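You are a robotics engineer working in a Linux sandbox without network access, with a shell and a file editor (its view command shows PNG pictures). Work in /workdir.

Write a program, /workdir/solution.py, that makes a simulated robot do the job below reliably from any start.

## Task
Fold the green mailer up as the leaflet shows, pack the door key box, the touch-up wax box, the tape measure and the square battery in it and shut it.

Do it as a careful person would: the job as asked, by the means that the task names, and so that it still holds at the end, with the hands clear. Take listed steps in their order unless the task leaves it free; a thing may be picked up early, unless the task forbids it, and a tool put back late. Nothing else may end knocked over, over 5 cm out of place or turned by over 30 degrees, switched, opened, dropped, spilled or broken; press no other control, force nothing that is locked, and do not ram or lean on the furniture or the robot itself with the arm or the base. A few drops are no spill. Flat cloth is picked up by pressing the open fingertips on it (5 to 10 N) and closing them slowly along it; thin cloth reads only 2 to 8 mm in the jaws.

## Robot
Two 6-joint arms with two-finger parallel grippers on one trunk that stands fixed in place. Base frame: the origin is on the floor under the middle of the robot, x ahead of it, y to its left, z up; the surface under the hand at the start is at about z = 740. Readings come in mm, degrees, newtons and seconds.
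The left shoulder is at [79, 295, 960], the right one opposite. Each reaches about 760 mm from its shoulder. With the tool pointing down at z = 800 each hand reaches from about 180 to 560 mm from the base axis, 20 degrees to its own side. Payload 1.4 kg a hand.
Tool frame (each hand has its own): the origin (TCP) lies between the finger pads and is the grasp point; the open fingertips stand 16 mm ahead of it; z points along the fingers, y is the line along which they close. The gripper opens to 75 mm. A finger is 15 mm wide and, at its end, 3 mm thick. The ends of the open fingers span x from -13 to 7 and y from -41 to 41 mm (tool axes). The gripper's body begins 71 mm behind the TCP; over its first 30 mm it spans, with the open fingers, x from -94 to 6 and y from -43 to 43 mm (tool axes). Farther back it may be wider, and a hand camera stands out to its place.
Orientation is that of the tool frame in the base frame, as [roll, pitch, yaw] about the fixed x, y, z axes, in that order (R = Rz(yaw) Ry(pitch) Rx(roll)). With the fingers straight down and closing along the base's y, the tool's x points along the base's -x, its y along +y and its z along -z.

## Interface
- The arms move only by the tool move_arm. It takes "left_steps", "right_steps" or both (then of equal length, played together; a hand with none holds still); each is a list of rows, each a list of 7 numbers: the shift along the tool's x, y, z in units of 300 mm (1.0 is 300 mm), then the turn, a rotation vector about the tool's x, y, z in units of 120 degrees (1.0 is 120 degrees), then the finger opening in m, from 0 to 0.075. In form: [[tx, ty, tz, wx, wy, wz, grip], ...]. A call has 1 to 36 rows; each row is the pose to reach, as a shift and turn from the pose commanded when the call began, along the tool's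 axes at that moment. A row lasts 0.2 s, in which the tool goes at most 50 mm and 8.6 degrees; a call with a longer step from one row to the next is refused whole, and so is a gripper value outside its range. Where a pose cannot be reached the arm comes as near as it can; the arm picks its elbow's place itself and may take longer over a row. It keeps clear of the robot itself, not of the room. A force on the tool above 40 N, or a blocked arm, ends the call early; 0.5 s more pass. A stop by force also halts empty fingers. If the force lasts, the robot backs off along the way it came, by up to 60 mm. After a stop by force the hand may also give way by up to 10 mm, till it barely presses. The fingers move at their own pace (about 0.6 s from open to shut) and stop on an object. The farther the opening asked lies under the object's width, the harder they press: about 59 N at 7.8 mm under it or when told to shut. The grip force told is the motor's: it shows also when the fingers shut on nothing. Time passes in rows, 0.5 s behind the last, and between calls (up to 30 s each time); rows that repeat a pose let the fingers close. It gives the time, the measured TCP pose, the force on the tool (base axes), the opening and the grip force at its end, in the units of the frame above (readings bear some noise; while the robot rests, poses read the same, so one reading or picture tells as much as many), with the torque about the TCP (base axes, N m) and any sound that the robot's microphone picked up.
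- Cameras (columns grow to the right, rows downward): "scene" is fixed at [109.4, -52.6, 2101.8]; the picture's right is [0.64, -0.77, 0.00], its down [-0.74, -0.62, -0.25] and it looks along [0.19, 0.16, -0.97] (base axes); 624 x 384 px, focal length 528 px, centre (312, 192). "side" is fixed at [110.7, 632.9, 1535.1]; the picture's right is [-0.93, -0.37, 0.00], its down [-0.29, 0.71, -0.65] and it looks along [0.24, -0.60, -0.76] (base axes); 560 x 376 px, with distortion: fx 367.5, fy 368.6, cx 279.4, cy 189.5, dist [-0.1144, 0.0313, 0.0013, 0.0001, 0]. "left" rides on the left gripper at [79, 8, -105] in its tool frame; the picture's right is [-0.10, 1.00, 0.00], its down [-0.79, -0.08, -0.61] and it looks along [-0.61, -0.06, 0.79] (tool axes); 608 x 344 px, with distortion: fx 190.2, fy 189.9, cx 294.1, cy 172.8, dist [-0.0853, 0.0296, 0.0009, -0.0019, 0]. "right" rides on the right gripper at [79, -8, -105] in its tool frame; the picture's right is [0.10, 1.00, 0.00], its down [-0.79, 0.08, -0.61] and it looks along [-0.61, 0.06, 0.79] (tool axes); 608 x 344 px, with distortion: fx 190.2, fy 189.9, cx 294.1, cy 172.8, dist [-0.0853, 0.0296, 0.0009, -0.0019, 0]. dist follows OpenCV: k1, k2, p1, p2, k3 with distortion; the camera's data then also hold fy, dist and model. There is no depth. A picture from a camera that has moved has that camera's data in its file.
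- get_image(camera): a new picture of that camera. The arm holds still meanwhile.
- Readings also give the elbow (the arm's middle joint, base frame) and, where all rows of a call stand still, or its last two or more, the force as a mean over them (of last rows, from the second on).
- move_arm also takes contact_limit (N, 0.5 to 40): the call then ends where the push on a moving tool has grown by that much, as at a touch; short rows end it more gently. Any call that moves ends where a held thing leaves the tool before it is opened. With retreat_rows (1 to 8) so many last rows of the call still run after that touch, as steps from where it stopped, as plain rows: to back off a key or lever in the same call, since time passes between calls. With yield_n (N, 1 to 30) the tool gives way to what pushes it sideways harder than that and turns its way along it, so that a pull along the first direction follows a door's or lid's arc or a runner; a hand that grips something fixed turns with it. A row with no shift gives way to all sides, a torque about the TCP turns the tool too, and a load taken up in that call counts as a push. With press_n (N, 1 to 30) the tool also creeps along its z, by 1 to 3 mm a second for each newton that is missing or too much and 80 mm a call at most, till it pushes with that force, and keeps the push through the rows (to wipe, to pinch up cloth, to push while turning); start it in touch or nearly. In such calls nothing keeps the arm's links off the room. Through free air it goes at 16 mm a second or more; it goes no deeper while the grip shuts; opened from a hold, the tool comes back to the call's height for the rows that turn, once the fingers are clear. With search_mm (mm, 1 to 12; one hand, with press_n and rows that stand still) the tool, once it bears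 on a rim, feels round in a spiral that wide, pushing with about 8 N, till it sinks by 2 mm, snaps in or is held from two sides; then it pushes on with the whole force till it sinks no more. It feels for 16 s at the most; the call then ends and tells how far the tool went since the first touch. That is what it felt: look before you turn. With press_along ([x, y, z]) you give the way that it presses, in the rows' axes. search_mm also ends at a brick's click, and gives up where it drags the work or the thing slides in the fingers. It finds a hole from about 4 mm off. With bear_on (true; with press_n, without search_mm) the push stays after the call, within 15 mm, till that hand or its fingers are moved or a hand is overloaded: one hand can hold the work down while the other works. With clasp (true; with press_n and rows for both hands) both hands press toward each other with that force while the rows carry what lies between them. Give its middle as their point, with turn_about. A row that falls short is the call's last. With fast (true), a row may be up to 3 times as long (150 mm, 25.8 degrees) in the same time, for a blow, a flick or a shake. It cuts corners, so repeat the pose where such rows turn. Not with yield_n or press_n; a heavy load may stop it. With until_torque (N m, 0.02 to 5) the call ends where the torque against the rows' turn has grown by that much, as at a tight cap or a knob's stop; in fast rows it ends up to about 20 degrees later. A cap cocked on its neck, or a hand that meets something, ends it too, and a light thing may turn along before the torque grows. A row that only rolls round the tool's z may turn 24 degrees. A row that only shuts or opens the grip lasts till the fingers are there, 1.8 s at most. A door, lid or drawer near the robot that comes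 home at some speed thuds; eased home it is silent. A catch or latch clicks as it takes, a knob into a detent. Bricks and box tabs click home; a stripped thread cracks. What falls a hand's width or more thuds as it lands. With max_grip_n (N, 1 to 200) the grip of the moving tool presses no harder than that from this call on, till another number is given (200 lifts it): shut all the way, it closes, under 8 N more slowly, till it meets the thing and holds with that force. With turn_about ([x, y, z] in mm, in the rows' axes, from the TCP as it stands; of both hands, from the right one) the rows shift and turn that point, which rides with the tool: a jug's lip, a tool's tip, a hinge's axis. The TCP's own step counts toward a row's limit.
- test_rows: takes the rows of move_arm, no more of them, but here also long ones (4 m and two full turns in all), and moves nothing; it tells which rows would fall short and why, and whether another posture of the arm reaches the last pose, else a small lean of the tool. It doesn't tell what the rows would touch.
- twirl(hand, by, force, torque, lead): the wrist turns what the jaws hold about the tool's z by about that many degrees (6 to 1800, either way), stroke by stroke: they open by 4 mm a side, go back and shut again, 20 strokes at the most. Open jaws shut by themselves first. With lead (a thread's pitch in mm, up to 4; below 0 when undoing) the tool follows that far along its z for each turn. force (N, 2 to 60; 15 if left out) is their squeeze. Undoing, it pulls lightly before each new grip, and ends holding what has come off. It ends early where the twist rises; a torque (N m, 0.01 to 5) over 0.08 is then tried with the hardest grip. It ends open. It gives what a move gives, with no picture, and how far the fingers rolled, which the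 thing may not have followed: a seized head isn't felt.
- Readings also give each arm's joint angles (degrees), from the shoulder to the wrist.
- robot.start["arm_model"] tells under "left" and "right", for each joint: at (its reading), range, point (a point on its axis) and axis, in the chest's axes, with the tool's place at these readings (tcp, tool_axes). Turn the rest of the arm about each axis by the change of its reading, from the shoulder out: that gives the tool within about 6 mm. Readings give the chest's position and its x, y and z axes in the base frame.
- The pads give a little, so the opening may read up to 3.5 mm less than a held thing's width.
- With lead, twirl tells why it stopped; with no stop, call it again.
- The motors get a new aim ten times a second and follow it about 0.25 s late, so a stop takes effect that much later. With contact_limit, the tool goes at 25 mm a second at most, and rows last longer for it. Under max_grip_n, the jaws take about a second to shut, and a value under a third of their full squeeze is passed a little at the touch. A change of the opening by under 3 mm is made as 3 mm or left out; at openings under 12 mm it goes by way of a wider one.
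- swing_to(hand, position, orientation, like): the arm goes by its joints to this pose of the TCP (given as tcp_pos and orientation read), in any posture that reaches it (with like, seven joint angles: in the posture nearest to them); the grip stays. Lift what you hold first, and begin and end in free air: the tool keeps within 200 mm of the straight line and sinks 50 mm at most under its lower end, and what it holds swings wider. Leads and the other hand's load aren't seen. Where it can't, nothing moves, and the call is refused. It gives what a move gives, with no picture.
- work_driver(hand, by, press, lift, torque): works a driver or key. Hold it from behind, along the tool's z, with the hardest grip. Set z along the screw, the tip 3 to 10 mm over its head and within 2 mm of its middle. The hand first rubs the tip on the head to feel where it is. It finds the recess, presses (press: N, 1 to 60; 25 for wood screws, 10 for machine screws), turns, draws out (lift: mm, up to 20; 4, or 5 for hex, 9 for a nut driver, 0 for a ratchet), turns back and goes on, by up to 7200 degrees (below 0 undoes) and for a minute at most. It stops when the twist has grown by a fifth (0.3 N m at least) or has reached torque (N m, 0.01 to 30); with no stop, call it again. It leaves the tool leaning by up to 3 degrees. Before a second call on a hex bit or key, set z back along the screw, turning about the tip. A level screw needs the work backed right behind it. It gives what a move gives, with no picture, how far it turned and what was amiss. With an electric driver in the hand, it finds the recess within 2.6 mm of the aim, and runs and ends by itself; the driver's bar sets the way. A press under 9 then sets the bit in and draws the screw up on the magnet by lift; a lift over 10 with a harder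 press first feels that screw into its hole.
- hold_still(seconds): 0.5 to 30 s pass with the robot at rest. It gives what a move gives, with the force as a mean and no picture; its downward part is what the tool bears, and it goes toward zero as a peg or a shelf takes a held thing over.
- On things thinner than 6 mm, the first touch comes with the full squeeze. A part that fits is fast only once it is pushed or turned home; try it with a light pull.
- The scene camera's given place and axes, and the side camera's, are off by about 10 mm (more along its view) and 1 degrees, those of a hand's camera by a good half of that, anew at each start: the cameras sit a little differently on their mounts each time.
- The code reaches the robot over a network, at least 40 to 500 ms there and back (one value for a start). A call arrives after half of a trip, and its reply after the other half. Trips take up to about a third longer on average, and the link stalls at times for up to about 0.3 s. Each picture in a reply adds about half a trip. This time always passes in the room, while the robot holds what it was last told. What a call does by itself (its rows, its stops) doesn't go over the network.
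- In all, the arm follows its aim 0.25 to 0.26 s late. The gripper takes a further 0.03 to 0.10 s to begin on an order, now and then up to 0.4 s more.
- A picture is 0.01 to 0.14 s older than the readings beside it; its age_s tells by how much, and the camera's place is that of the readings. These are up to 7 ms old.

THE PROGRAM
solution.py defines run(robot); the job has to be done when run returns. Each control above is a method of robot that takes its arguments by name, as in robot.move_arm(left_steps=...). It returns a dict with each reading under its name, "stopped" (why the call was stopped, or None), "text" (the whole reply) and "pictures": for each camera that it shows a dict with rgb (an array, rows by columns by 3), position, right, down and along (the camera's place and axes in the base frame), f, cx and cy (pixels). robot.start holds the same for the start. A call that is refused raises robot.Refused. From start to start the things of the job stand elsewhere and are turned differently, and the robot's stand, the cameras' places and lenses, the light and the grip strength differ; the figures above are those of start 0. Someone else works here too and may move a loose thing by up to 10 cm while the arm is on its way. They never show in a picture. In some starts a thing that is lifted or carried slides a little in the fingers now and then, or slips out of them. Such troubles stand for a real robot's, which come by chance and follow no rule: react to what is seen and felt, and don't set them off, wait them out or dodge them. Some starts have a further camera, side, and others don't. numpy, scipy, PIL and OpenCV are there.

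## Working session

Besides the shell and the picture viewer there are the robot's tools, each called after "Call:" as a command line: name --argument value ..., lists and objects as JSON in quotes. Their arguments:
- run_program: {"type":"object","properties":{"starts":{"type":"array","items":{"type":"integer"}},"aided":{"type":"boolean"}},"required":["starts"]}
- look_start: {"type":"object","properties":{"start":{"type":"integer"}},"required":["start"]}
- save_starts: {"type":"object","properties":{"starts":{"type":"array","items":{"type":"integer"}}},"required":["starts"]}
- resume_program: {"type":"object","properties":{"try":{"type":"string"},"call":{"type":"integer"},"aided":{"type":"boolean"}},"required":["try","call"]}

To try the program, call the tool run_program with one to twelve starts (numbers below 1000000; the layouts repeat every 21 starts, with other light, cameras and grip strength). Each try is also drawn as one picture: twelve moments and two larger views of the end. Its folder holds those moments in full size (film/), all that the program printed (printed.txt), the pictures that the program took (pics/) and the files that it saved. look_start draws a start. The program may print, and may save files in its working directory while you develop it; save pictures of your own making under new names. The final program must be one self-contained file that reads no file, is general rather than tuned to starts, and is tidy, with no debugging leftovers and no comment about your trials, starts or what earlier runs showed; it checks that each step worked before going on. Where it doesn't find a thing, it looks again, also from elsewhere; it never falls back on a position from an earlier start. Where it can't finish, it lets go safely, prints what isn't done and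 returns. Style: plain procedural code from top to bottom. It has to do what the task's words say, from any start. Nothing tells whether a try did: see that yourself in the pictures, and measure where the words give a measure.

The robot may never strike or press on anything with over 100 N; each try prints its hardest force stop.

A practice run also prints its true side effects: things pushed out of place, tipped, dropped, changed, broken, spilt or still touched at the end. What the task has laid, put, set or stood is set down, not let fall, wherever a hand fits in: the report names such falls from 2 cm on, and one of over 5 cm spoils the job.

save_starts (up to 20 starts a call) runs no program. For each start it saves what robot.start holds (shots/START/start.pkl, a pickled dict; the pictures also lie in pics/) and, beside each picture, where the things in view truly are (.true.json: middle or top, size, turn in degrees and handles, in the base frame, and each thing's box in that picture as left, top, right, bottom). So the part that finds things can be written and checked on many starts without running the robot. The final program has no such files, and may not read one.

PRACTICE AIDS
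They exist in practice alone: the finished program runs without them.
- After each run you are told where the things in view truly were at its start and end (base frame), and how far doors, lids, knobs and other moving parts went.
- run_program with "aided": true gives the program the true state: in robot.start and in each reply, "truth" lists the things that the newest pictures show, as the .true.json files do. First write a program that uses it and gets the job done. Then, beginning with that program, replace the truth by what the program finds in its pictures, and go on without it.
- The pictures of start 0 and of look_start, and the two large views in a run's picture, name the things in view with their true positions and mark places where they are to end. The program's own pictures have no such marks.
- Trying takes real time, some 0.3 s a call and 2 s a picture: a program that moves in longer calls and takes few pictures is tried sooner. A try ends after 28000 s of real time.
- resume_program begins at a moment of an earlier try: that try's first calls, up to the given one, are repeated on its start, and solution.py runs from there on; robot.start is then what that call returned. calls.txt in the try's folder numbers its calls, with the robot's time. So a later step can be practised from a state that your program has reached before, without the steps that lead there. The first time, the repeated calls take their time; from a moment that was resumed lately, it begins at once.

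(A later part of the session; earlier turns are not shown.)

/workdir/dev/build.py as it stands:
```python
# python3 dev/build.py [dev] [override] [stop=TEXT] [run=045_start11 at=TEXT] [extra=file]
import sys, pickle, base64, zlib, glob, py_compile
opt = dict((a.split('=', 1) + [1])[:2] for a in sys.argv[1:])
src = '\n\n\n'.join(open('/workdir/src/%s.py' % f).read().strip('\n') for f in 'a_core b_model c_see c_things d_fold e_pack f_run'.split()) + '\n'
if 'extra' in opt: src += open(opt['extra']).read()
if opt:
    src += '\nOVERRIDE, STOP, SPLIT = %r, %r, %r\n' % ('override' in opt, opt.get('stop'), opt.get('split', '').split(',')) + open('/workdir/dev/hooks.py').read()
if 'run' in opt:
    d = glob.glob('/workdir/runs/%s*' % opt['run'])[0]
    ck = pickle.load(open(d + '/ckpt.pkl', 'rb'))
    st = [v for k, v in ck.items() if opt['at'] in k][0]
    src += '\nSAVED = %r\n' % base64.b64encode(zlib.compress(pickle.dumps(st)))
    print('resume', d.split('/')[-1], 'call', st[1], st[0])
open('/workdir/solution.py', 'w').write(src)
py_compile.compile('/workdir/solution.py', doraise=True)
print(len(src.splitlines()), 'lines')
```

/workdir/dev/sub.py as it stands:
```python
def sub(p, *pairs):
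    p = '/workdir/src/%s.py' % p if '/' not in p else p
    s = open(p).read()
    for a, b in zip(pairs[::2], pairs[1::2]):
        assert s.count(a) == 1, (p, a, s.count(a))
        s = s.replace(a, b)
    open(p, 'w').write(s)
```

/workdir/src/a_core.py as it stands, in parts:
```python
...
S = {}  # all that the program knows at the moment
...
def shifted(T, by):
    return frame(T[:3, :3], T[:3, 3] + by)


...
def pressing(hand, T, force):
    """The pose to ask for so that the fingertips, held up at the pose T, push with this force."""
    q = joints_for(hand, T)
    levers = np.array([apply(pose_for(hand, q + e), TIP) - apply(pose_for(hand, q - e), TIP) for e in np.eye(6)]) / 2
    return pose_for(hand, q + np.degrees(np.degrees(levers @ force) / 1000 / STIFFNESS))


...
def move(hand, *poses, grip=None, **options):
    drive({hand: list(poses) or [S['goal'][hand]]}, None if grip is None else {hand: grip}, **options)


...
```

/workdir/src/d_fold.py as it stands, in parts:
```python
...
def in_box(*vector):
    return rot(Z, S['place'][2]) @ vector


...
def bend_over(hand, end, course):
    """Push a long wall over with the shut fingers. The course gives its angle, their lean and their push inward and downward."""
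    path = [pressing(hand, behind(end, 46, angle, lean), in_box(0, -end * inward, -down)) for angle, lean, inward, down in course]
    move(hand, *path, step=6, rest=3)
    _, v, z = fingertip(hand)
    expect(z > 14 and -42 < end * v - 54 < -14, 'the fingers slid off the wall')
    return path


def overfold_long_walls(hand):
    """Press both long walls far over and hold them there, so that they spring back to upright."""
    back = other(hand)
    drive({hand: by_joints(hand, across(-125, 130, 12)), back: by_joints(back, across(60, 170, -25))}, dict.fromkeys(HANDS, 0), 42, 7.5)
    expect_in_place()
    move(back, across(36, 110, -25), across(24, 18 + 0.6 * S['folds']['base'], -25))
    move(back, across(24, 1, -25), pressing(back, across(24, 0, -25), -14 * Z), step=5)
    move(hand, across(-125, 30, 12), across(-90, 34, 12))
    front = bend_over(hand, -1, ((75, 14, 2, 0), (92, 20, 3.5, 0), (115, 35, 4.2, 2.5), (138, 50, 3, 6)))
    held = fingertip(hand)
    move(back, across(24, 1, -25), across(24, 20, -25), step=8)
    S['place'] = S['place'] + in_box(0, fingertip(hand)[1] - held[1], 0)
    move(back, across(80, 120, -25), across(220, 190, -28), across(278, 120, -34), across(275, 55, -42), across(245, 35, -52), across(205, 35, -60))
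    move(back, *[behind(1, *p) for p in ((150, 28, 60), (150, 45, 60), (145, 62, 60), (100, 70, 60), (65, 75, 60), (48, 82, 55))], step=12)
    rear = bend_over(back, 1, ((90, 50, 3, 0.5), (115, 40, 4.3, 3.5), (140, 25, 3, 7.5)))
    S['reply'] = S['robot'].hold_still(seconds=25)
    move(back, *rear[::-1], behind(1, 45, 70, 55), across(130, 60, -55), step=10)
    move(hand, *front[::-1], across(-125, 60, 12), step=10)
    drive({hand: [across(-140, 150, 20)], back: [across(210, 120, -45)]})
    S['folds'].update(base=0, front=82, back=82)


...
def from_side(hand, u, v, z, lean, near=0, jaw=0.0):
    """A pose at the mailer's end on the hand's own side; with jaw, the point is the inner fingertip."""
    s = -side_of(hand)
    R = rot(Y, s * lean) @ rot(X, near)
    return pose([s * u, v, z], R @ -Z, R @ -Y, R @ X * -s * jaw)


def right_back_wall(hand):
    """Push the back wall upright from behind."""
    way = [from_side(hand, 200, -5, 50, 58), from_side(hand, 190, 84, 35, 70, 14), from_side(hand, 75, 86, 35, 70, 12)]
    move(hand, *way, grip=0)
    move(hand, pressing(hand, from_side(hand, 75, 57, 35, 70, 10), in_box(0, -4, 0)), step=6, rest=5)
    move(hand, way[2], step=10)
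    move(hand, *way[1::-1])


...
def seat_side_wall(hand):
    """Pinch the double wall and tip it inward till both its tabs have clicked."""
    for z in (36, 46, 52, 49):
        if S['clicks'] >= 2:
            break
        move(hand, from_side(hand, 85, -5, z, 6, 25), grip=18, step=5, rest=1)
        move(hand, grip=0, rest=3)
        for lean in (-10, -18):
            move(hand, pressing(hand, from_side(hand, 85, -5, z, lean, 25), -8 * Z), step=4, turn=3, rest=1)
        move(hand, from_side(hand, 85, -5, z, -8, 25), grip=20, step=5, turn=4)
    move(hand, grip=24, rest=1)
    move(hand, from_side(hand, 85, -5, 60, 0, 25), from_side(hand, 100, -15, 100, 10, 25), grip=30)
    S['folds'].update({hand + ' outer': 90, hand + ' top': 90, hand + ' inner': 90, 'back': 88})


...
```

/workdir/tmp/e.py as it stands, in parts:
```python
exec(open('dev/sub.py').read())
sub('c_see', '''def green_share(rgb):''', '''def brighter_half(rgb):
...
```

```bash
cd /workdir; for s in 0 3 7 9 20 2 5 6 10 13 14 16; do echo "== $s"; sed -n '/ATTEMPT closing the right/,/ATTEMPT closing the left/p' runs/050_start$s/log.txt | grep -E "seat_side_wall:(6|8)|press_side_wall:4|SURVEY" | head -4 | sed -E 's/ L(FE|BE)=[0-9]+//g; s/box\([^)]*\)//' | cut -d' ' -f5- | cut -c1-150; done
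```

```text
== 0
seat_side_wall:6 r(81,-7,32) w10 F(-9,4,0)  Fr=90 RFE=90 RBE=90 RO=90 RT=65 RI=115
seat_side_wall:8 r(81,-8,29) w10 F(11,-4,6)  Fr=89 RFE=90 RBE=90 RO=90 RT=69 RI=111
seat_side_wall:8 r(81,-8,30) w14 F(15,-4,9)  Fr=89 RFE=90 RBE=90 RO=90 RT=72 RI=108
seat_side_wall:6 r(84,-9,41) w10 F(-5,4,0)  Fr=89 RFE=90 RBE=90 RO=90 RT=64 RI=115
== 3
seat_side_wall:6 r(80,-6,34) w10 F(-8,3,0)  Fr=90 RFE=90 RBE=90 RO=90 RT=70 RI=109
seat_side_wall:8 r(80,-8,31) w10 F(9,-3,8)  Fr=89 RFE=90 RBE=90 RO=90 RT=78 RI=103
seat_side_wall:8 r(80,-7,31) w14 F(12,-3,9)  Fr=89 RFE=90 RBE=90 RO=90 RT=81 RI=100 heard: click, click
press_side_wall:4 r(67,-3,60) w0 F(-1,-1,16)  Fr=89 RFE=90 RBE=90 RO=90 RT=78 RI=101
== 7
seat_side_wall:6 r(77,-2,38) w10 F(-6,3,0)  Fr=89 RFE=90 RBE=90 RO=90 RT=64 RI=114
seat_side_wall:8 r(77,-5,35) w10 F(10,-4,8)  Fr=89 RFE=90 RBE=90 RO=90 RT=67 RI=113
seat_side_wall:8 r(78,-4,34) w13 F(11,-4,9)  Fr=89 RFE=90 RBE=90 RO=90 RT=68 RI=112
seat_side_wall:6 r(79,-6,46) w10 F(-6,3,-2)  Fr=89 RFE=90 RBE=90 RO=90 RT=64 RI=113
== 9
seat_side_wall:6 r(78,-7,33) w11 F(-8,3,1)  Fr=90 RFE=90 RBE=90 RO=90 RT=68 RI=111
seat_side_wall:8 r(78,-9,31) w10 F(9,-4,7)  Fr=89 RFE=90 RBE=90 RO=90 RT=75 RI=105
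seat_side_wall:8 r(79,-8,30) w14 F(11,-3,10)  Fr=89 RFE=90 RBE=90 RO=90 RT=79 RI=102
seat_side_wall:6 r(80,-9,42) w10 F(-8,5,0)  Fr=89 RFE=90 RBE=90 RO=90 RT=69 RI=111
== 20
seat_side_wall:6 r(79,-7,33) w10 F(-6,1,0)  Fr=89 RFE=90 RBE=90 RO=90 RT=62 RI=117
seat_side_wall:8 r(80,-8,30) w10 F(10,-5,7)  Fr=89 RFE=90 RBE=90 RO=90 RT=67 RI=113
seat_side_wall:8 r(80,-7,31) w13 F(13,-4,10)  Fr=89 RFE=90 RBE=90 RO=90 RT=70 RI=110
seat_side_wall:6 r(82,-10,43) w10 F(-4,0,-2)  Fr=89 RFE=90 RBE=90 RO=90 RT=63 RI=115
== 2
seat_side_wall:6 r(79,-6,35) w10 F(-7,4,0)  Fr=90 RFE=90 RBE=90 RO=90 RT=63 RI=115
seat_side_wall:8 r(80,-8,32) w10 F(10,-3,8)  Fr=89 RFE=90 RBE=90 RO=90 RT=67 RI=113
seat_side_wall:8 r(80,-7,32) w13 F(12,-2,10)  Fr=89 RFE=90 RBE=90 RO=90 RT=71 RI=109
seat_side_wall:6 r(80,-9,44) w10 F(-6,4,-1)  Fr=89 RFE=90 RBE=90 RO=90 RT=63 RI=114
== 5
seat_side_wall:6 r(79,-5,34) w10 F(-9,5,0)  Fr=90 RFE=90 RBE=90 RO=90 RT=61 RI=117
seat_side_wall:8 r(80,-6,32) w10 F(9,-4,8)  Fr=89 RFE=90 RBE=90 RO=90 RT=65 RI=115
seat_side_wall:8 r(80,-5,32) w14 F(11,-4,10)  Fr=89 RFE=90 RBE=90 RO=90 RT=67 RI=113
seat_side_wall:6 r(80,-7,43) w10 F(-5,0,-2)  Fr=89 RFE=90 RBE=90 RO=90 RT=63 RI=115
== 6
seat_side_wall:6 r(80,-7,33) w10 F(-7,4,0)  Fr=90 RFE=90 RBE=89 RO=90 RT=71 RI=108
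seat_side_wall:8 r(78,-8,32) w10 F(9,-4,8)  Fr=89 RFE=90 RBE=90 RO=90 RT=76 RI=105
seat_side_wall:8 r(78,-7,32) w14 F(11,-3,9)  Fr=89 RFE=90 RBE=90 RO=90 RT=80 RI=101 heard: click, click
press_side_wall:4 r(66,-6,60) w0 F(0,1,16)  Fr=89 RFE=90 RBE=90 RO=90 RT=76 RI=103
== 10
seat_side_wall:6 r(81,-6,33) w10 F(-7,4,-1)  Fr=89 RFE=90 RBE=90 RO=90 RT=67 RI=112
seat_side_wall:8 r(81,-8,31) w10 F(8,-4,8)  Fr=89 RFE=90 RBE=90 RO=90 RT=71 RI=109
seat_side_wall:8 r(81,-7,31) w14 F(12,-4,8)  Fr=89 RFE=90 RBE=90 RO=90 RT=74 RI=106
seat_side_wall:6 r(82,-8,42) w10 F(-7,4,0)  Fr=89 RFE=90 RBE=90 RO=90 RT=67 RI=113
== 13
seat_side_wall:6 r(82,-7,30) w10 F(-6,3,-1)  Fr=90 RFE=90 RBE=90 RO=90 RT=71 RI=109
seat_side_wall:8 r(82,-8,29) w10 F(11,-3,8)  Fr=89 RFE=90 RBE=90 RO=90 RT=80 RI=100 heard: click, click
seat_side_wall:8 r(82,-7,29) w14 F(15,-4,10)  Fr=89 RFE=90 RBE=90 RO=90 RT=83 RI=98
press_side_wall:4 r(66,-3,62) w0 F(0,1,16)  Fr=89 RFE=90 RBE=90 RO=90 RT=81 RI=98
== 14
seat_side_wall:6 r(80,-6,34) w10 F(-8,4,1)  Fr=89 RFE=90 RBE=90 RO=90 RT=63 RI=116
seat_side_wall:8 r(81,-7,33) w10 F(9,-4,9)  Fr=89 RFE=90 RBE=90 RO=90 RT=67 RI=113
seat_side_wall:8 r(82,-7,33) w14 F(11,-4,10)  Fr=89 RFE=90 RBE=90 RO=90 RT=68 RI=112
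seat_side_wall:6 r(82,-7,43) w10 F(-7,5,-1)  Fr=89 RFE=90 RBE=90 RO=90 RT=63 RI=115
== 16
seat_side_wall:6 r(78,-5,34) w10 F(-8,2,0)  Fr=90 RFE=90 RBE=90 RO=90 RT=61 RI=118
seat_side_wall:8 r(78,-7,31) w10 F(10,-4,7)  Fr=89 RFE=90 RBE=90 RO=90 RT=64 RI=116
seat_side_wall:8 r(78,-5,32) w13 F(11,-3,9)  Fr=89 RFE=90 RBE=90 RO=90 RT=67 RI=113
seat_side_wall:6 r(81,-11,43) w10 F(-4,0,-1)  Fr=89 RFE=90 RBE=90 RO=90 RT=65 RI=115
```

```bash
cd /workdir; f() { sed -n "/ATTEMPT closing the $2/,/ATTEMPT $3/p" runs/050_start$1/log.txt | grep -v stand_back | sed -E 's/box\([^)]*\)//; s/^ +//' | cut -d' ' -f3- | cut -c1-170; }; f 6 right "closing the left" | sed -n '7,45p'; f 6 left packing | sed -n '14,45p'
```

```text
get_under_flap:4 l(-45,-55,68) w2 F(1,-1,-4) r(240,-31,24) w0 F(-1,0,3) ^15/15 Fr=72 Ba=78 RFE=98 LFE=98 LBE=89
get_under_flap:5 r(200,-30,4) w0 F(1,-1,3) ^15/14 Fr=74 Ba=77 RFE=98 LFE=98 LBE=89
get_under_flap:6 l(-51,-62,36) w2 F(-4,-2,20) r(168,-16,40) w0 F(12,5,1)  Fr=89 RFE=98 LFE=98 RBE=88 LBE=89 RO=20 RT=11 RI=10
crease_wall_top:4 r(65,-8,61) w0 F(2,-3,14)  Fr=89 RFE=98 LFE=98 RBE=102 LBE=89 RO=91 RT=72 RI=15
crease_wall_top:5 r(150,-6,61) w0 F(-3,-4,2)  Fr=90 RFE=98 LFE=98 RBE=88 LBE=89 RO=51 RT=39 RI=6
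right_back_wall:3 r(74,82,35) w0 F(2,1,3)  Fr=89 Ba=77 LFE=98 RBE=88 LBE=89 RO=51 RT=39 RI=6
right_back_wall:4 r(76,56,34) w0 F(2,10,-2) ^3/3 Fr=93 Ba=80 LFE=98 RBE=88 LBE=89 RO=51 RT=39 RI=6
right_back_wall:5 r(76,86,37) w0 F(0,-5,5)  Fr=90 Ba=79 LFE=98 RBE=88 LBE=89 RO=51 RT=39 RI=6
right_back_wall:6 r(199,-4,50) w0 F(3,6,-4)  Fr=90 Ba=79 LFE=98 RBE=88 LBE=89 RO=51 RT=39 RI=6
roll_side_wall:2 r(161,-15,57) w0 F(2,4,-3)  Fr=90 RFE=98 LFE=98 RBE=88 LBE=89 RO=51 RT=39 RI=6
roll_side_wall:6 r(113,-12,79) w40 F(2,5,-2)  Fr=90 RFE=98 LFE=98 RBE=88 LBE=89 RO=61 RT=39 RI=6
roll_side_wall:6 r(86,-14,65) w66 F(2,1,2)  Fr=90 RFE=98 LFE=98 RBE=88 LBE=89 RO=72 RT=54 RI=9
roll_side_wall:6 r(66,-13,49) w72 F(1,3,-2)  Fr=90 RFE=98 LFE=98 RBE=88 LBE=89 RO=83 RT=67 RI=12
roll_side_wall:6 r(62,-8,43) w64 F(-1,4,-1)  Fr=90 RFE=98 LFE=98 RBE=96 LBE=89 RO=91 RT=72 RI=18
roll_side_wall:6 r(62,-6,37) w55 F(1,-1,-2)  Fr=90 Ba=81 RFE=98 LFE=98 RBE=98 LBE=89 RO=91 RT=78 RI=31
roll_side_wall:6 r(64,-5,32) w42 F(2,-3,2)  Fr=90 Ba=81 RFE=98 LFE=98 RBE=95 LBE=89 RO=90 RT=76 RI=54
roll_side_wall:6 r(70,-4,29) w29 F(4,-5,2)  Fr=90 Ba=81 RFE=92 LFE=98 RBE=89 LBE=89 RO=88 RT=75 RI=76
roll_side_wall:6 r(73,-4,28) w19 F(3,-5,3)  Fr=90 RFE=91 LFE=98 RBE=89 LBE=89 RO=89 RT=75 RI=90
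roll_side_wall:6 r(77,-4,27) w11/3 F(3,-4,4)  Fr=89 RFE=90 LFE=98 RBE=90 LBE=89 RO=90 RT=70 RI=107
seat_side_wall:5 r(77,-7,34) w18 F(-5,3,-2)  Fr=90 RFE=89 LFE=98 RBE=89 LBE=89 RO=89 RT=66 RI=99
seat_side_wall:6 r(80,-7,33) w10 F(-7,4,0)  Fr=90 RFE=90 LFE=98 RBE=89 LBE=89 RO=90 RT=71 RI=108
seat_side_wall:8 r(78,-8,32) w10 F(9,-4,8)  Fr=89 RFE=90 LFE=98 RBE=90 LBE=89 RO=90 RT=76 RI=105
seat_side_wall:8 r(78,-7,32) w14 F(11,-3,9)  Fr=89 RFE=90 LFE=98 RBE=90 LBE=89 RO=90 RT=80 RI=101 heard: click, click
seat_side_wall:9 r(83,-10,31) w20 F(-4,4,-2)  Fr=89 RFE=90 LFE=98 RBE=90 LBE=89 RO=90 RT=76 RI=103
seat_side_wall:10 r(85,-8,31) w24 F(-2,1,-4)  Fr=89 RFE=90 LFE=98 RBE=90 LBE=89 RO=90 RT=76 RI=103
seat_side_wall:11 r(101,-14,101) w30 F(-2,5,1)  Fr=90 RFE=90 LFE=98 RBE=90 LBE=89 RO=90 RT=76 RI=103
press_side_wall:3 r(68,-10,71) w0 F(1,-2,2)  Fr=90 RFE=90 LFE=98 RBE=90 LBE=89 RO=90 RT=76 RI=103
press_side_wall:4 r(66,-6,60) w0 F(0,1,16)  Fr=89 RFE=90 LFE=98 RBE=90 LBE=89 RO=90 RT=76 RI=103
press_side_wall:5 r(169,-20,108) w0 F(-1,-1,-2)  Fr=89 Ba=88 RFE=90 LFE=98 LBE=89 RO=90 RT=76
(396,8,-88) err [1.7 2.9 0.2] Fr=84/89 Ba=87/88 RFE=96/90 LFE=96/98 RBE=93 LBE=91/89 RO=88 RT=101 RI=88/103 cpu 1.3
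the left side wall call 287 t599
get_under_flap:4 l(-242,-30,26) w0 F(1,-2,2) r(45,-55,68) w2 F(-1,-2,-5) ^30/1 Fr=89 Ba=88 RFE=90 RBE=90 RO=90 RT=76 RI=103
get_under_flap:5 l(-199,-28,7) w0 F(-2,1,3) ^28/1 Fr=89 Ba=88 RFE=90 RBE=90 RO=90 RT=76 RI=103
get_under_flap:6 l(-171,-16,41) w0 F(-14,3,2) r(49,-59,38) w2 F(6,-4,22)  Fr=89 RFE=90 LFE=98 RBE=90 RO=90 LO=17 RT=76 LT=13 RI=103 LI=11
crease_wall_top:4 l(-67,-7,62) w0 F(-1,-3,15)  Fr=89 RFE=90 LFE=98 LBE=90 RO=90 LO=90 RT=76 LT=87 RI=103
crease_wall_top:5 l(-151,-4,64) w0 F(3,-5,3)  Fr=89 RFE=90 LFE=98 RBE=90 RO=90 LO=50 RT=76 LT=49 RI=103
roll_side_wall:2 l(-163,-4,61) w0 F(3,-5,2)  Fr=89 RFE=90 LFE=98 RBE=90 RO=90 LO=50 RT=76 LT=49 RI=103
roll_side_wall:6 l(-115,-11,81) w40 F(-1,6,-3)  Fr=89 RFE=90 LFE=98 RO=90 LO=55 RT=76 LT=49 RI=103
roll_side_wall:6 l(-85,-12,68) w66 F(-1,2,3)  Fr=89 RFE=90 LFE=98 LBE=89 RO=90 LO=66 RT=76 LT=65 RI=103 LI=3
roll_side_wall:6 l(-67,-10,50) w72 F(-1,1,4)  Fr=89 RFE=90 LFE=98 LBE=89 RO=90 LO=77 RT=76 LT=79 RI=103 LI=6
roll_side_wall:6 l(-62,-9,43) w64 F(2,4,-3)  Fr=89 RFE=90 LFE=98 LBE=89 RO=90 LO=88 RT=76 LT=86 RI=103 LI=7
roll_side_wall:6 l(-63,-7,37) w54 F(-1,-1,-3)  Fr=89 RFE=90 LFE=98 LBE=90 RO=90 LO=90 RT=76 LT=99 RI=103 LI=10
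roll_side_wall:6 l(-66,-6,32) w43 F(-1,-2,2)  Fr=89 RFE=90 LFE=96 LBE=90 RO=90 LO=90 RT=76 LT=99 RI=103 LI=29
roll_side_wall:6 l(-70,-5,30) w28 F(-3,-4,4)  Fr=90 RFE=90 LFE=94 LBE=90 RO=90 LO=90 RT=76 LT=99 RI=103 LI=49
roll_side_wall:6 l(-73,-5,30) w20/11 F(-4,-5,4)  Fr=89 RFE=90 LFE=92 LBE=90 RO=90 LO=90 RT=76 LT=99 RI=103 LI=60
roll_side_wall:6 l(-73,-6,30) w19 F(-8,-5,4)  Fr=89 RFE=90 LFE=91 LBE=89 RO=90 LO=89 RT=76 LT=99 RI=103 LI=61
seat_side_wall:5 l(-76,-4,32) w19/10 F(7,5,-5)  Fr=89 RFE=90 LFE=89 LBE=89 RO=90 LO=89 RT=76 LT=97 RI=103 LI=64
seat_side_wall:6 l(-77,-5,32) w18 F(5,4,-7)  Fr=90 RFE=90 LFE=89 LBE=89 RO=90 LO=89 RT=76 LT=93 RI=103 LI=70
seat_side_wall:8 l(-74,-8,32) w18 F(-10,-4,7)  Fr=89 RFE=90 LFE=95 LBE=94 RO=90 LO=91 RT=76 LT=87 RI=103 LI=76
seat_side_wall:8 l(-80,-7,31) w14 F(-10,-4,8)  Fr=88 RFE=90 LFE=90 LBE=90 RO=90 LO=90 RT=76 LT=78 RI=103 LI=103
seat_side_wall:9 l(-85,-8,32) w20 F(6,3,-1)  Fr=89 RFE=90 LFE=90 LBE=90 RO=90 LO=90 RT=76 LT=82 RI=103 LI=97 heard: click, click
seat_side_wall:10 l(-86,-5,33) w24 F(6,3,-1)  Fr=89 RFE=90 LFE=90 LBE=90 RO=90 LO=90 RT=76 LT=82 RI=103 LI=97
seat_side_wall:11 l(-104,-11,103) w30 F(3,4,1)  Fr=90 RFE=90 LFE=90 RO=90 LO=90 RT=76 LT=82 RI=103 LI=97
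press_side_wall:3 l(-69,-8,71) w0 F(-1,-4,3)  Fr=90 RFE=90 LFE=90 LBE=90 RO=90 LO=90 RT=76 LT=82 RI=103 LI=97
press_side_wall:4 l(-67,-2,61) w0 F(0,2,15)  Fr=89 RFE=90 LFE=90 LBE=90 RO=90 LO=90 RT=76 LT=89 RI=103 LI=91
press_side_wall:5 l(-170,-17,112) w0 F(1,1,-3)  Fr=89 Ba=89 RFE=90 RBE=90 RO=90 RT=76 LT=89 RI=103
(397,-5,-90) err [ 0.8 -0.4  1. ] Fr=88/89 Ba=89/89 RFE=90/90 LFE=96/90 RBE=90/90 LBE=91 RO=90/90 LO=92 RT=90/76 LT=90 RI=90/103 LI=90 cpu 1.4
release_front:3 r(42,-51,43) w2 F(1,-5,-2) ^5/1 Fr=89 Ba=89 RFE=90 LFE=90 RBE=90 RO=90 RT=76 RI=103
release_front:4 r(42,-51,40) w44 F(1,-5,2)  Fr=89 Ba=89 RFE=90 LFE=90 RBE=90 RO=90 RT=76 RI=103
release_front:5 r(133,-75,119) w44 F(-2,4,-1)  Fr=89 RFE=90 RBE=90 RO=90 RT=76 RI=103
(400,-1,-89) err [0.4 0.9 0.1] Fr=90 Ba=90 RFE=90/90 LFE=90 RBE=90 LBE=90 RO=90/90 LO=90/90 RT=90/76 LT=90/89 RI=90/103 LI=90/90 cpu 1.0
find_things:7 l(-52,-33,185) w75 F(-4,-7,-3)  Fr=89 LFE=90 LBE=90 LO=90 LT=89 LI=90
find_things:8 l(-53,-31,185) w75 F(-4,-6,-3)  Fr=89 LFE=90 LBE=90 LO=90 LT=89 LI=90
```

```bash
cd /workdir; cat > tmp/x1.py <<'E'

def seat_side_wall(hand):
    for z in (46, 50, 42):
        if S['clicks'] >= 2:
            break
        move(hand, from_side(hand, 85, -5, z, 10, 25), grip=16, step=5, rest=1)
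        move(hand, grip=0, rest=3)
        for lean, down in ((10, 20), (0, 20), (-10, 20), (-18, 20), (-24, 20)):
            move(hand, pressing(hand, from_side(hand, 85, -5, z, lean, 25), -down * Z), step=4, turn=3, rest=2)
        move(hand, from_side(hand, 85, -5, z, -8, 25), step=5, turn=4)
    move(hand, grip=24, rest=1)
    move(hand, from_side(hand, 85, -5, 60, 0, 25), from_side(hand, 100, -15, 100, 10, 25), grip=30)
    S['folds'].update({hand + ' outer': 90, hand + ' top': 90, hand + ' inner': 90, 'back': 88})


def press_side_wall(hand):
    low = from_side(hand, 70, -5, 59, 74, 10)
    move(hand, from_side(hand, 100, -10, 100, 50, 15), shifted(low, 22 * Z), grip=0, turn=7)
    for f in 12, 18, 24, 28:
        move(hand, pressing(hand, low, -f * Z), step=6, rest=3)
    move(hand, shifted(low, 22 * Z), from_side(hand, 170, -20, 110, 55, 10), step=15)
E
python3 dev/build.py dev extra=tmp/x1.py run=050_start7 at="closing the right" stop="closing the left"
```

```text
resume 050_start7 call 291 closing the right side wall
1798 lines
```

Call:
resume_program --try "050_start7" --call 291 --aided true

```text
start 7: the program ran to its end; ended at 1102 s after 166 calls; force stops 0; side effects: none; picture: runs/051_start7/film.png
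truly, at the start (base frame, mm): green mailer middle [462.0, 6.0, 741.0], turned -107.0 degrees; door key box middle [593.0, 325.0, 748.0], turned 3.0 degrees; green mailer inside top [466.0, 5.0, 743.0], turned -107.0 degrees; touch-up wax box middle [627.0, 218.0, 748.0], turned -138.0 degrees; tape measure middle [536.0, -238.0, 748.0], turned 16.0 degrees; square battery middle [443.0, -317.0, 748.0], turned -90.0 degrees; green mailer left front ear middle [416.0, 134.0, 741.0], turned to -0.0 degrees (shut 90.0, open 0.0); green mailer front wall middle [383.0, 30.0, 741.0], turned to 0.0 degrees (shut 90.0, open 0.0); green mailer right front ear middle [353.0, -74.0, 741.0], turned to -0.0 degrees (shut 90.0, open 0.0); green mailer right wall top middle [419.0, -137.0, 741.0], turned to 0.0 degrees (shut 90.0, open 0.0); green mailer right inner wall middle [410.0, -168.0, 741.0], turned to 0.0 degrees (shut 90.0, open 0.0); green mailer right outer wall middle [429.0, -106.0, 741.0], turned to -0.0 degrees (shut 90.0, open 0.0); green mailer left outer wall middle [496.0, 119.0, 741.0], turned to -0.0 degrees (shut 90.0, open 0.0); green mailer left wall top middle [506.0, 150.0, 741.0], turned to 0.0 degrees (shut 90.0, open 0.0); green mailer left inner wall middle [515.0, 180.0, 741.0], turned to 0.0 degrees (shut 90.0, open 0.0); green mailer right back ear middle [509.0, -121.0, 741.0], turned to 0.0 degrees (shut 90.0, open 0.0)
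truly, at the end (base frame, mm): green mailer middle [398.0, 21.0, 741.0], turned -85.0 degrees; door key box middle [516.0, 350.0, 748.0], turned 0.0 degrees; green mailer inside top [402.0, 22.0, 743.0], turned -85.0 degrees; touch-up wax box middle [399.0, 349.0, 748.0], turned -179.0 degrees; tape measure middle [517.0, -341.0, 748.0], turned -89.0 degrees; square battery middle [434.0, -341.0, 748.0], turned -3.0 degrees; green mailer left lid wing middle [473.0, 127.0, 848.0], turned to 0.6 degrees (shut 90.0, open 0.0); green mailer right lid wing middle [491.0, -69.0, 848.0], turned to -1.3 degrees (shut 90.0, open 0.0); green mailer right wall top middle [409.0, -110.0, 784.0], turned to 41.8 degrees (shut 90.0, open 0.0); green mailer right inner wall middle [407.0, -85.0, 800.0], turned to 70.0 degrees (shut 90.0, open 0.0); green mailer tuck flap middle [503.0, 31.0, 922.0], turned to 0.3 degrees (shut 90.0, open 0.0); green mailer left inner wall middle [382.0, 202.0, 742.0], turned to 0.0 degrees (shut 90.0, open 0.0); green mailer left back ear middle [429.0, 110.0, 774.0], turned to 88.8 degrees (shut 90.0, open 0.0); green mailer left wall top middle [384.0, 171.0, 742.0], turned to 0.1 degrees (shut 90.0, open 0.0); green mailer left front ear middle [356.0, 106.0, 772.0], turned to 83.8 degrees (shut 90.0, open 0.0); green mailer right outer wall middle [407.0, -88.0, 761.0], turned to 41.8 degrees (shut 90.0, open 0.0)
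truly, parts that move: green mailer left front ear turns from 90 (shut) to 0 (open) degrees: -0 at the start, -4.8 to 172 on the way, 83.8 at the end; green mailer front wall turns from 90 (shut) to 0 (open) degrees: 0 at the start, 0 to 138.2 on the way, 82.7 at the end; green mailer right front ear turns from 90 (shut) to 0 (open) degrees: -0 at the start, -4.8 to 172 on the way, 90.4 at the end; green mailer right wall top turns from 90 (shut) to 0 (open) degrees: 0 at the start, 0 to 81.7 on the way, 41.8 at the end; green mailer right inner wall turns from 90 (shut) to 0 (open) degrees: 0 at the start, -0.1 to 121.4 on the way, 70 at the end; green mailer right outer wall turns from 90 (shut) to 0 (open) degrees: -0 at the start, -0.1 to 91 on the way, 41.8 at the end; green mailer left outer wall turns from 90 (shut) to 0 (open) degrees: -0 at the start, -0.1 to 1.9 on the way, 0.4 at the end; green mailer left wall top turns from 90 (shut) to 0 (open) degrees: 0 at the start, -0.1 to 0.1 on the way, 0.1 at the end
Not done: closing the right side wall failed. The mailer is not packed and shut.
```

```bash
cd /workdir; cat > dev/sw.sh <<'E'
#!/bin/bash
# sw.sh run regex [n]: side-wall lines
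grep -E "$2" /workdir/runs/$1*/log.txt | sed -E 's/box\([^)]*\)//; s/^ +//; s/ L(FE|BE)=[0-9]+//g; s/_side_wall//' | cut -d' ' -f3- | cut -c1-150 | head -${3:-30}
E
chmod +x dev/sw.sh; dev/sw.sh 051 "seat_side|SURVEY" 27
```

```text
seat:4 r(75,-6,44) w16 F(-5,3,-4)  Fr=89 RFE=90 RBE=89 RO=89 RT=53 RI=109
seat:5 r(77,-7,44) w12 F(-8,4,0)  Fr=89 RFE=90 RBE=90 RO=90 RT=57 RI=117
seat:7 r(81,-13,37) w11 F(-5,0,18)  Fr=89 RFE=90 RBE=90 RO=90 RT=57 RI=117
seat:7 r(79,-11,38) w8 F(1,-3,17)  Fr=89 RFE=90 RBE=90 RO=90 RT=63 RI=117
seat:7 r(77,-12,38) w10 F(5,-3,19)  Fr=89 RFE=90 RBE=90 RO=90 RT=66 RI=114
seat:7 r(76,-12,38) w12 F(8,-2,20)  Fr=89 RFE=90 RBE=90 RO=90 RT=69 RI=111
seat:7 r(76,-12,37) w14 F(9,-3,21)  Fr=89 RFE=90 RBE=90 RO=90 RT=69 RI=111 SHORT the arm would meet the other arm; short by 3.0 mm and 1.0 degrees
seat:8 r(78,-6,41) w9 F(-4,5,-1)  Fr=89 RFE=90 RBE=90 RO=90 RT=58 RI=121
seat:4 r(77,-7,50) w16 F(-5,3,-3)  Fr=89 RFE=90 RBE=89 RO=89 RT=56 RI=102
seat:5 r(78,-7,50) w11 F(-4,1,-2)  Fr=89 RFE=90 RBE=89 RO=90 RT=59 RI=113
seat:7 r(82,-14,43) w11 F(-6,0,19)  Fr=89 RFE=90 RBE=89 RO=90 RT=59 RI=114
seat:7 r(80,-12,44) w9 F(0,-2,19)  Fr=89 RFE=90 RBE=90 RO=90 RT=68 RI=112
seat:7 r(77,-13,44) w9 F(5,-3,19)  Fr=89 RFE=90 RBE=90 RO=90 RT=73 RI=107
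seat:7 r(76,-12,43) w11 F(6,-3,20)  Fr=89 RFE=90 RBE=90 RO=90 RT=80 RI=100 heard: click, click
seat:7 r(76,-12,43) w13 F(7,-3,21)  Fr=89 RFE=90 RBE=90 RO=90 RT=82 RI=99
seat:8 r(79,-8,48) w9 F(-5,4,1)  Fr=89 RFE=90 RBE=90 RO=90 RT=59 RI=121
seat:9 r(80,-8,48) w24 F(1,-2,0)  Fr=89 RFE=89 RBE=89 RO=89 RT=58 RI=102
seat:10 r(106,-13,102) w30 F(-3,5,1)  Fr=89 RFE=89 RBE=86 RO=52 RT=44 RI=72
(402,11,-88) err [0.8 2.1 0.2] Fr=86/89 Ba=80/80 RFE=96/89/99 RBE=85/89 RO=50 RT=105 RI=89 cpu 1.3
seat:4 r(63,14,64) w15 F(-6,6,0)  Fr=89 Ba=85 RFE=91 RBE=87 RO=76 RT=40 RI=82
seat:5 r(68,13,60) w0 F(-2,1,4)  Fr=89 Ba=85 RFE=91 RBE=87 RO=74 RT=40 RI=80
seat:7 r(70,7,52) w0 F(-2,0,20)  Fr=89 Ba=85 RFE=91 RBE=87 RO=76 RT=29 RI=94
seat:7 r(66,7,54) w0 F(1,-1,19)  Fr=89 Ba=86 RFE=93 RBE=88 RO=77 RT=28 RI=95
seat:7 r(64,8,53) w0 F(1,-1,20)  Fr=89 Ba=86 RFE=95 RBE=90 RO=78 RT=26 RI=98
seat:7 r(61,7,52) w0 F(2,-2,20)  Fr=89 Ba=86 RFE=97 RBE=91 RO=80 RT=24 RI=100
seat:7 r(59,7,51) w0 F(2,-3,19)  Fr=90 Ba=87 RFE=100 RBE=93 RO=81 RT=25 RI=100 SHORT the arm would meet the other arm; short by 6.0 mm and 1.0 degrees
seat:8 r(68,7,58) w0 F(-7,5,0)  Fr=90 Ba=81 RFE=99 RBE=88 RO=82 RT=37 RI=89
```

```bash
cd /workdir
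python3 - <<'E'
exec(open('dev/sub.py').read())
sub('d_fold', '''(138, 50, 3, 6)))''', '''(138, 60, 3, 6)))''',
'''(140, 25, 3, 7.5)))''', '''(140, 25, 3, 7.5), (147, 20, 3, 10)))''',
'''-42 < end * v - 54 < -14''', '''-52 < end * v - 54 < -14''',
'''from_side(hand, 75, 57, 35, 70, 10), in_box(0, -4, 0)), step=6, rest=5)''', '''from_side(hand, 75, 55, 38, 70, 10), in_box(0, -7, -4)), step=6, rest=10)''',
'''    for z in (36, 46, 52, 49):
        if S['clicks'] >= 2:
            break
        move(hand, from_side(hand, 85, -5, z, 6, 25), grip=18, step=5, rest=1)
        move(hand, grip=0, rest=3)
        for lean in (-10, -18):
            move(hand, pressing(hand, from_side(hand, 85, -5, z, lean, 25), -8 * Z), step=4, turn=3, rest=1)
''', '''    for z, start, down in ((36, 6, 8), (50, 12, 16), (52, 14, 20), (48, 18, 20), (54, 10, 20), (50, 18, 24), (52, 4, 24)):
        if S['clicks'] >= 2:
            break
        move(hand, from_side(hand, 85, -5, z, start, 25), grip=18, step=5, rest=1)
        move(hand, grip=0, rest=3)
        for lean in (-10, -20):
            move(hand, pressing(hand, from_side(hand, 85, -5, z, lean, 25), -down * Z), step=4, turn=3, rest=1)
''')
E
python3 - <<'E'
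s=open('/workdir/tmp/x1.py').read(); open('/workdir/tmp/x1.py','w').write('\n\n'+s[s.index('def press_side_wall'):])
E
python3 tmp/c1.py | grep -A3 "overfold\|right_back" | grep "^ " ; python3 dev/build.py dev extra=tmp/x1.py run=050_start7 at="raising" stop="closing the left"
```

```text
   turn_mailer:172 (9 rows): L J6 2
   turn_mailer:173 (3 rows): L J6 -16
   turn_mailer:172 (9 rows): R J6 2
   turn_mailer:173 (3 rows): R J6 -16
   right_back_wall:266 (7 rows): R body~leaf 8
   right_back_wall:267 (7 rows): R body~table -2
   right_back_wall:268 (5 rows): R body~table 2
   right_back_wall:269 (5 rows): R body~leaf 8
   crease_wall_top:286 (17 rows): R body~table 1
   right_back_wall:266 (7 rows): R body~leaf 8
   right_back_wall:267 (7 rows): R body~table -2
   right_back_wall:268 (5 rows): R body~table 2
   right_back_wall:269 (5 rows): R body~leaf 8
   seat_side_wall:307 (3 rows): pair 17
resume 050_start7 call 209 raising the front and back walls
1785 lines
```

Call:
resume_program --try "050_start7" --call 209 --aided true

```text
start 7: the program ran to its end; ended at 806 s after 134 calls; force stops 0; side effects: welcome box front is still touched; picture: runs/052_start7/film.png
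truly, at the start (base frame, mm): green mailer middle [462.0, 6.0, 741.0], turned -107.0 degrees; door key box middle [593.0, 325.0, 748.0], turned 3.0 degrees; green mailer inside top [466.0, 5.0, 743.0], turned -107.0 degrees; touch-up wax box middle [627.0, 218.0, 748.0], turned -138.0 degrees; tape measure middle [536.0, -238.0, 748.0], turned 16.0 degrees; square battery middle [443.0, -317.0, 748.0], turned -90.0 degrees; green mailer left front ear middle [416.0, 134.0, 741.0], turned to -0.0 degrees (shut 90.0, open 0.0); green mailer front wall middle [383.0, 30.0, 741.0], turned to 0.0 degrees (shut 90.0, open 0.0); green mailer right front ear middle [353.0, -74.0, 741.0], turned to -0.0 degrees (shut 90.0, open 0.0); green mailer right wall top middle [419.0, -137.0, 741.0], turned to 0.0 degrees (shut 90.0, open 0.0); green mailer right inner wall middle [410.0, -168.0, 741.0], turned to 0.0 degrees (shut 90.0, open 0.0); green mailer right outer wall middle [429.0, -106.0, 741.0], turned to -0.0 degrees (shut 90.0, open 0.0); green mailer left outer wall middle [496.0, 119.0, 741.0], turned to -0.0 degrees (shut 90.0, open 0.0); green mailer left wall top middle [506.0, 150.0, 741.0], turned to 0.0 degrees (shut 90.0, open 0.0); green mailer left inner wall middle [515.0, 180.0, 741.0], turned to 0.0 degrees (shut 90.0, open 0.0); green mailer right back ear middle [509.0, -121.0, 741.0], turned to 0.0 degrees (shut 90.0, open 0.0)
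truly, at the end (base frame, mm): green mailer middle [402.0, 12.0, 742.0], turned -88.0 degrees; door key box middle [516.0, 350.0, 748.0], turned 0.0 degrees; green mailer inside top [406.0, 12.0, 743.0], turned -88.0 degrees; touch-up wax box middle [399.0, 349.0, 748.0], turned -179.0 degrees; tape measure middle [517.0, -341.0, 748.0], turned -89.0 degrees; square battery middle [434.0, -341.0, 748.0], turned -3.0 degrees; green mailer left front ear middle [368.0, 94.0, 769.0], turned to 95.4 degrees (shut 90.0, open 0.0); green mailer front wall middle [348.0, 10.0, 770.0], turned to 89.6 degrees (shut 90.0, open 0.0); green mailer left back ear middle [430.0, 98.0, 770.0], turned to 91.7 degrees (shut 90.0, open 0.0); green mailer left outer wall middle [397.0, 130.0, 742.0], turned to 0.5 degrees (shut 90.0, open 0.0); green mailer back wall middle [457.0, 14.0, 771.0], turned to 88.1 degrees (shut 90.0, open 0.0); green mailer left wall top middle [396.0, 162.0, 742.0], turned to 0.8 degrees (shut 90.0, open 0.0); green mailer left lid wing middle [456.0, 113.0, 853.0], turned to 0.5 degrees (shut 90.0, open 0.0); green mailer lid middle [460.0, 15.0, 852.0], turned to -1.1 degrees (shut 90.0, open 0.0); green mailer right front ear middle [375.0, -74.0, 769.0], turned to 89.5 degrees (shut 90.0, open 0.0); green mailer right inner wall middle [405.0, -69.0, 771.0], turned to 85.2 degrees (shut 90.0, open 0.0)
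truly, parts that move: green mailer left front ear turns from 90 (shut) to 0 (open) degrees: -0 at the start, -4.9 to 167 on the way, 95.4 at the end; green mailer front wall turns from 90 (shut) to 0 (open) degrees: 0 at the start, 0 to 138.2 on the way, 89.6 at the end; green mailer right front ear turns from 90 (shut) to 0 (open) degrees: -0 at the start, -4.9 to 172 on the way, 89.5 at the end; green mailer right wall top turns from 90 (shut) to 0 (open) degrees: 0 at the start, 0 to 94.1 on the way, 94.1 at the end; green mailer right inner wall turns from 90 (shut) to 0 (open) degrees: 0 at the start, -0.1 to 104.7 on the way, 85.2 at the end; green mailer right outer wall turns from 90 (shut) to 0 (open) degrees: -0 at the start, -0.1 to 90.7 on the way, 89.5 at the end; green mailer left outer wall turns from 90 (shut) to 0 (open) degrees: -0 at the start, -2.9 to 1.9 on the way, 0.5 at the end; green mailer left wall top turns from 90 (shut) to 0 (open) degrees: 0 at the start, -0.1 to 1.3 on the way, 0.8 at the end
```

```bash
cd /workdir; grep -E "bend_over|overfold_long_walls:1[6-8]|SURVEY|fold_ear:(9|8)|PRINT|ATTEMPT" runs/052*/log.txt | sed -E 's/^ +//' | cut -d' ' -f3- | cut -c1-170 | head -24;  dev/sw.sh 052 "right_back_wall:[45]|crease_wall_top:4|roll_side|seat_side|press_side" 40
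```

```text
the front and back walls call 212 t423
bend_over:3 l(-19,-24,30) w0 F(0,-3,7) r(-21,24,1) w0 F(-1,1,17) box(394,45,180) Fr=137 Ba=24 RFE=-4 LFE=-4
bend_over:3 l(-20,-24,30) w0 F(0,-4,7) r(-21,13,35) w0 F(6,7,11) box(394,44,179) Fr=138 Ba=141 RFE=-4 LFE=-4 LBE=-8
overfold_long_walls:16 l(-20,-23,29) w0 F(0,-3,7) r(-21,132,56) w0 F(0,-1,-3) box(394,44,179) Fr=138 Ba=85 RFE=-5 LFE=-5 LBE=-4
overfold_long_walls:17 l(-21,-125,57) w0 F(-6,3,-2) r(-21,131,58) w0 F(-1,0,-4) box(393,8,179) Fr=82 Ba=82 RBE=-4 LBE=-4
overfold_long_walls:18 l(-24,-142,149) w0 F(-1,1,-3) r(-22,209,121) w0 F(0,-1,-3) box(393,8,179) Fr=82 Ba=82 RBE=-4 LBE=-4
(392,13,179) err [-1.3  4.9  0. ] Fr=93/82 Ba=83/82 cpu 2.9
the mailer call 230 t499
(398,-1,-90) err [-0.6 -0.5 -0.4] Fr=86 Ba=79 cpu 1.7
the left ears in call 243 t530
(396,0,-90) err [-1.  -1.3 -0.6] Fr=86/83 Ba=79/78 cpu 0.7
fold_ear:8 l(-85,78,36) w0 F(-13,-1,4) box(405,-12,-96) Fr=83 LBE=20 LW=13 LO=-3
fold_ear:9 l(-174,34,52) w0 F(2,-6,3) box(396,-6,-90) Fr=83 LBE=8
fold_ear:8 l(-51,-45,29) w0 F(0,4,-1) box(399,-7,-91) Fr=83 Ba=84 LFE=167 LBE=8
fold_ear:9 l(-172,-25,44) w0 F(1,0,-3) box(399,-7,-91) Fr=83 Ba=84 LFE=96 LBE=8
(397,-7,-91) err [-1.5 -1.2 -0.2] Fr=85/83 Ba=86/84 LFE=91/96 LBE=11 cpu 1.3
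fold_ear:8 l(-50,54,35) w0 F(-2,-2,2) box(399,-6,-91) Fr=83 Ba=62 LFE=96 LBE=160
fold_ear:9 l(-173,33,51) w0 F(2,-5,2) box(399,-6,-91) Fr=83 LFE=96 LBE=92
(398,-7,-91) err [-0.9 -0.8 -0.1] Fr=85/83 Ba=64/64 LFE=91/96 LBE=94/92 cpu 1.5
the right ears in call 273 t621
(404,-2,-91) err [-0.3 -0.  -0.1] Fr=85 Ba=65 LFE=91/96 LBE=94/92 cpu 1.2
(401,3,-90) err [-0.4  0.8 -0.8] Fr=86/83 Ba=69/67 LFE=91/96 LBE=94/92 cpu 0.7
fold_ear:8 r(51,53,38) w0 F(2,-4,3) box(401,2,-89) Fr=83 Ba=62 LFE=96 RBE=156 LBE=92
fold_ear:9 r(173,28,47) w0 F(-2,-5,1) box(401,2,-89) Fr=83 LFE=96 RBE=89 LBE=92
right_back_wall:4 r(79,50,28) w0 F(2,10,-2)  Fr=83 Ba=92 RFE=99 RBE=89
right_back_wall:5 r(76,88,38) w0 F(0,-6,4)  Fr=83 Ba=85 RBE=89
crease_wall_top:4 r(64,-6,62) w0 F(1,-2,13)  Fr=89 RFE=99 RBE=98 RO=90 RT=76 RI=11
right_back_wall:4 r(77,50,30) w0 F(3,12,-1)  Fr=92 Ba=80 RFE=99 RBE=89 RO=52 RT=42 RI=3
right_back_wall:5 r(76,90,39) w0 F(1,-5,5)  Fr=90 Ba=80 RBE=89 RO=51 RT=42 RI=3
roll:2 r(160,-16,57) w0 F(3,4,-3)  Fr=90 RFE=99 RBE=89 RO=51 RT=42 RI=3
roll:6 r(112,-11,81) w40 F(2,5,-2)  Fr=90 RFE=99 RBE=89 RO=61 RT=42 RI=3
roll:6 r(84,-12,67) w66 F(1,1,2)  Fr=90 RFE=99 RBE=89 RO=73 RT=57 RI=6
roll:6 r(65,-10,49) w72 F(0,4,0)  Fr=90 RFE=99 RBE=89 RO=84 RT=72 RI=9
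roll:6 r(62,-6,44) w62 F(1,4,-1)  Fr=90 RFE=99 RBE=96 RO=91 RT=76 RI=16
roll:6 r(62,-3,38) w55 F(0,-2,-1)  Fr=90 Ba=82 RFE=99 RBE=97 RO=90 RT=83 RI=27
roll:6 r(65,-3,33) w42 F(1,-4,2)  Fr=90 Ba=83 RFE=96 RBE=89 RO=88 RT=85 RI=46
roll:6 r(70,-3,30) w28 F(3,-6,4)  Fr=90 Ba=83 RFE=92 RBE=89 RO=88 RT=87 RI=63
roll:6 r(73,-3,29) w19/4 F(2,-4,3)  Fr=90 RFE=91 RBE=90 RO=89 RT=88 RI=76
roll:6 r(75,-3,30) w13/11 F(3,-3,3)  Fr=90 RFE=90 RBE=90 RO=90 RT=72 RI=101
seat:5 r(76,-3,35) w18 F(-5,5,0)  Fr=90 RFE=89 RBE=89 RO=89 RT=75 RI=89
seat:6 r(79,-2,35) w12 F(-6,4,0)  Fr=90 RFE=89 RBE=89 RO=89 RT=72 RI=102
seat:8 r(77,-5,33) w10 F(9,-4,8)  Fr=90 RFE=90 RBE=90 RO=90 RT=76 RI=105
seat:8 r(78,-3,33) w15 F(12,-4,8)  Fr=90 RFE=90 RBE=90 RO=90 RT=84 RI=96 heard: click, click
seat:9 r(82,-6,33) w20 F(-5,4,-3)  Fr=90 RFE=90 RBE=90 RO=90 RT=83 RI=96
seat:10 r(85,-6,33) w24 F(-4,2,-2)  Fr=90 RFE=90 RBE=90 RO=90 RT=83 RI=96
seat:11 r(101,-11,102) w30 F(-3,4,0)  Fr=90 RFE=90 RBE=90 RO=90 RT=83 RI=96
press:2 r(69,-5,79) w0 F(2,-3,4)  Fr=90 RFE=90 RBE=90 RO=90 RT=83 RI=96
press:4 r(71,-6,59) w0 F(0,-3,16)  Fr=90 RFE=90 RBE=90 RO=90 RT=88 RI=92
press:4 r(71,-6,56) w0 F(0,-2,20)  Fr=90 RFE=90 RBE=90 RO=90 RT=94 RI=86
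press:4 r(71,-8,54) w0 F(0,0,26)  Fr=90 RFE=90 RBE=90 RO=90 RT=94 RI=86
press:4 r(72,-9,52) w0 F(-1,1,27)  Fr=90 RFE=90 RBE=90 RO=90 RT=94 RI=86
press:5 r(167,-16,111) w0 F(-1,-1,-3)  Fr=90 Ba=88 RFE=90 RO=90 RT=94
```

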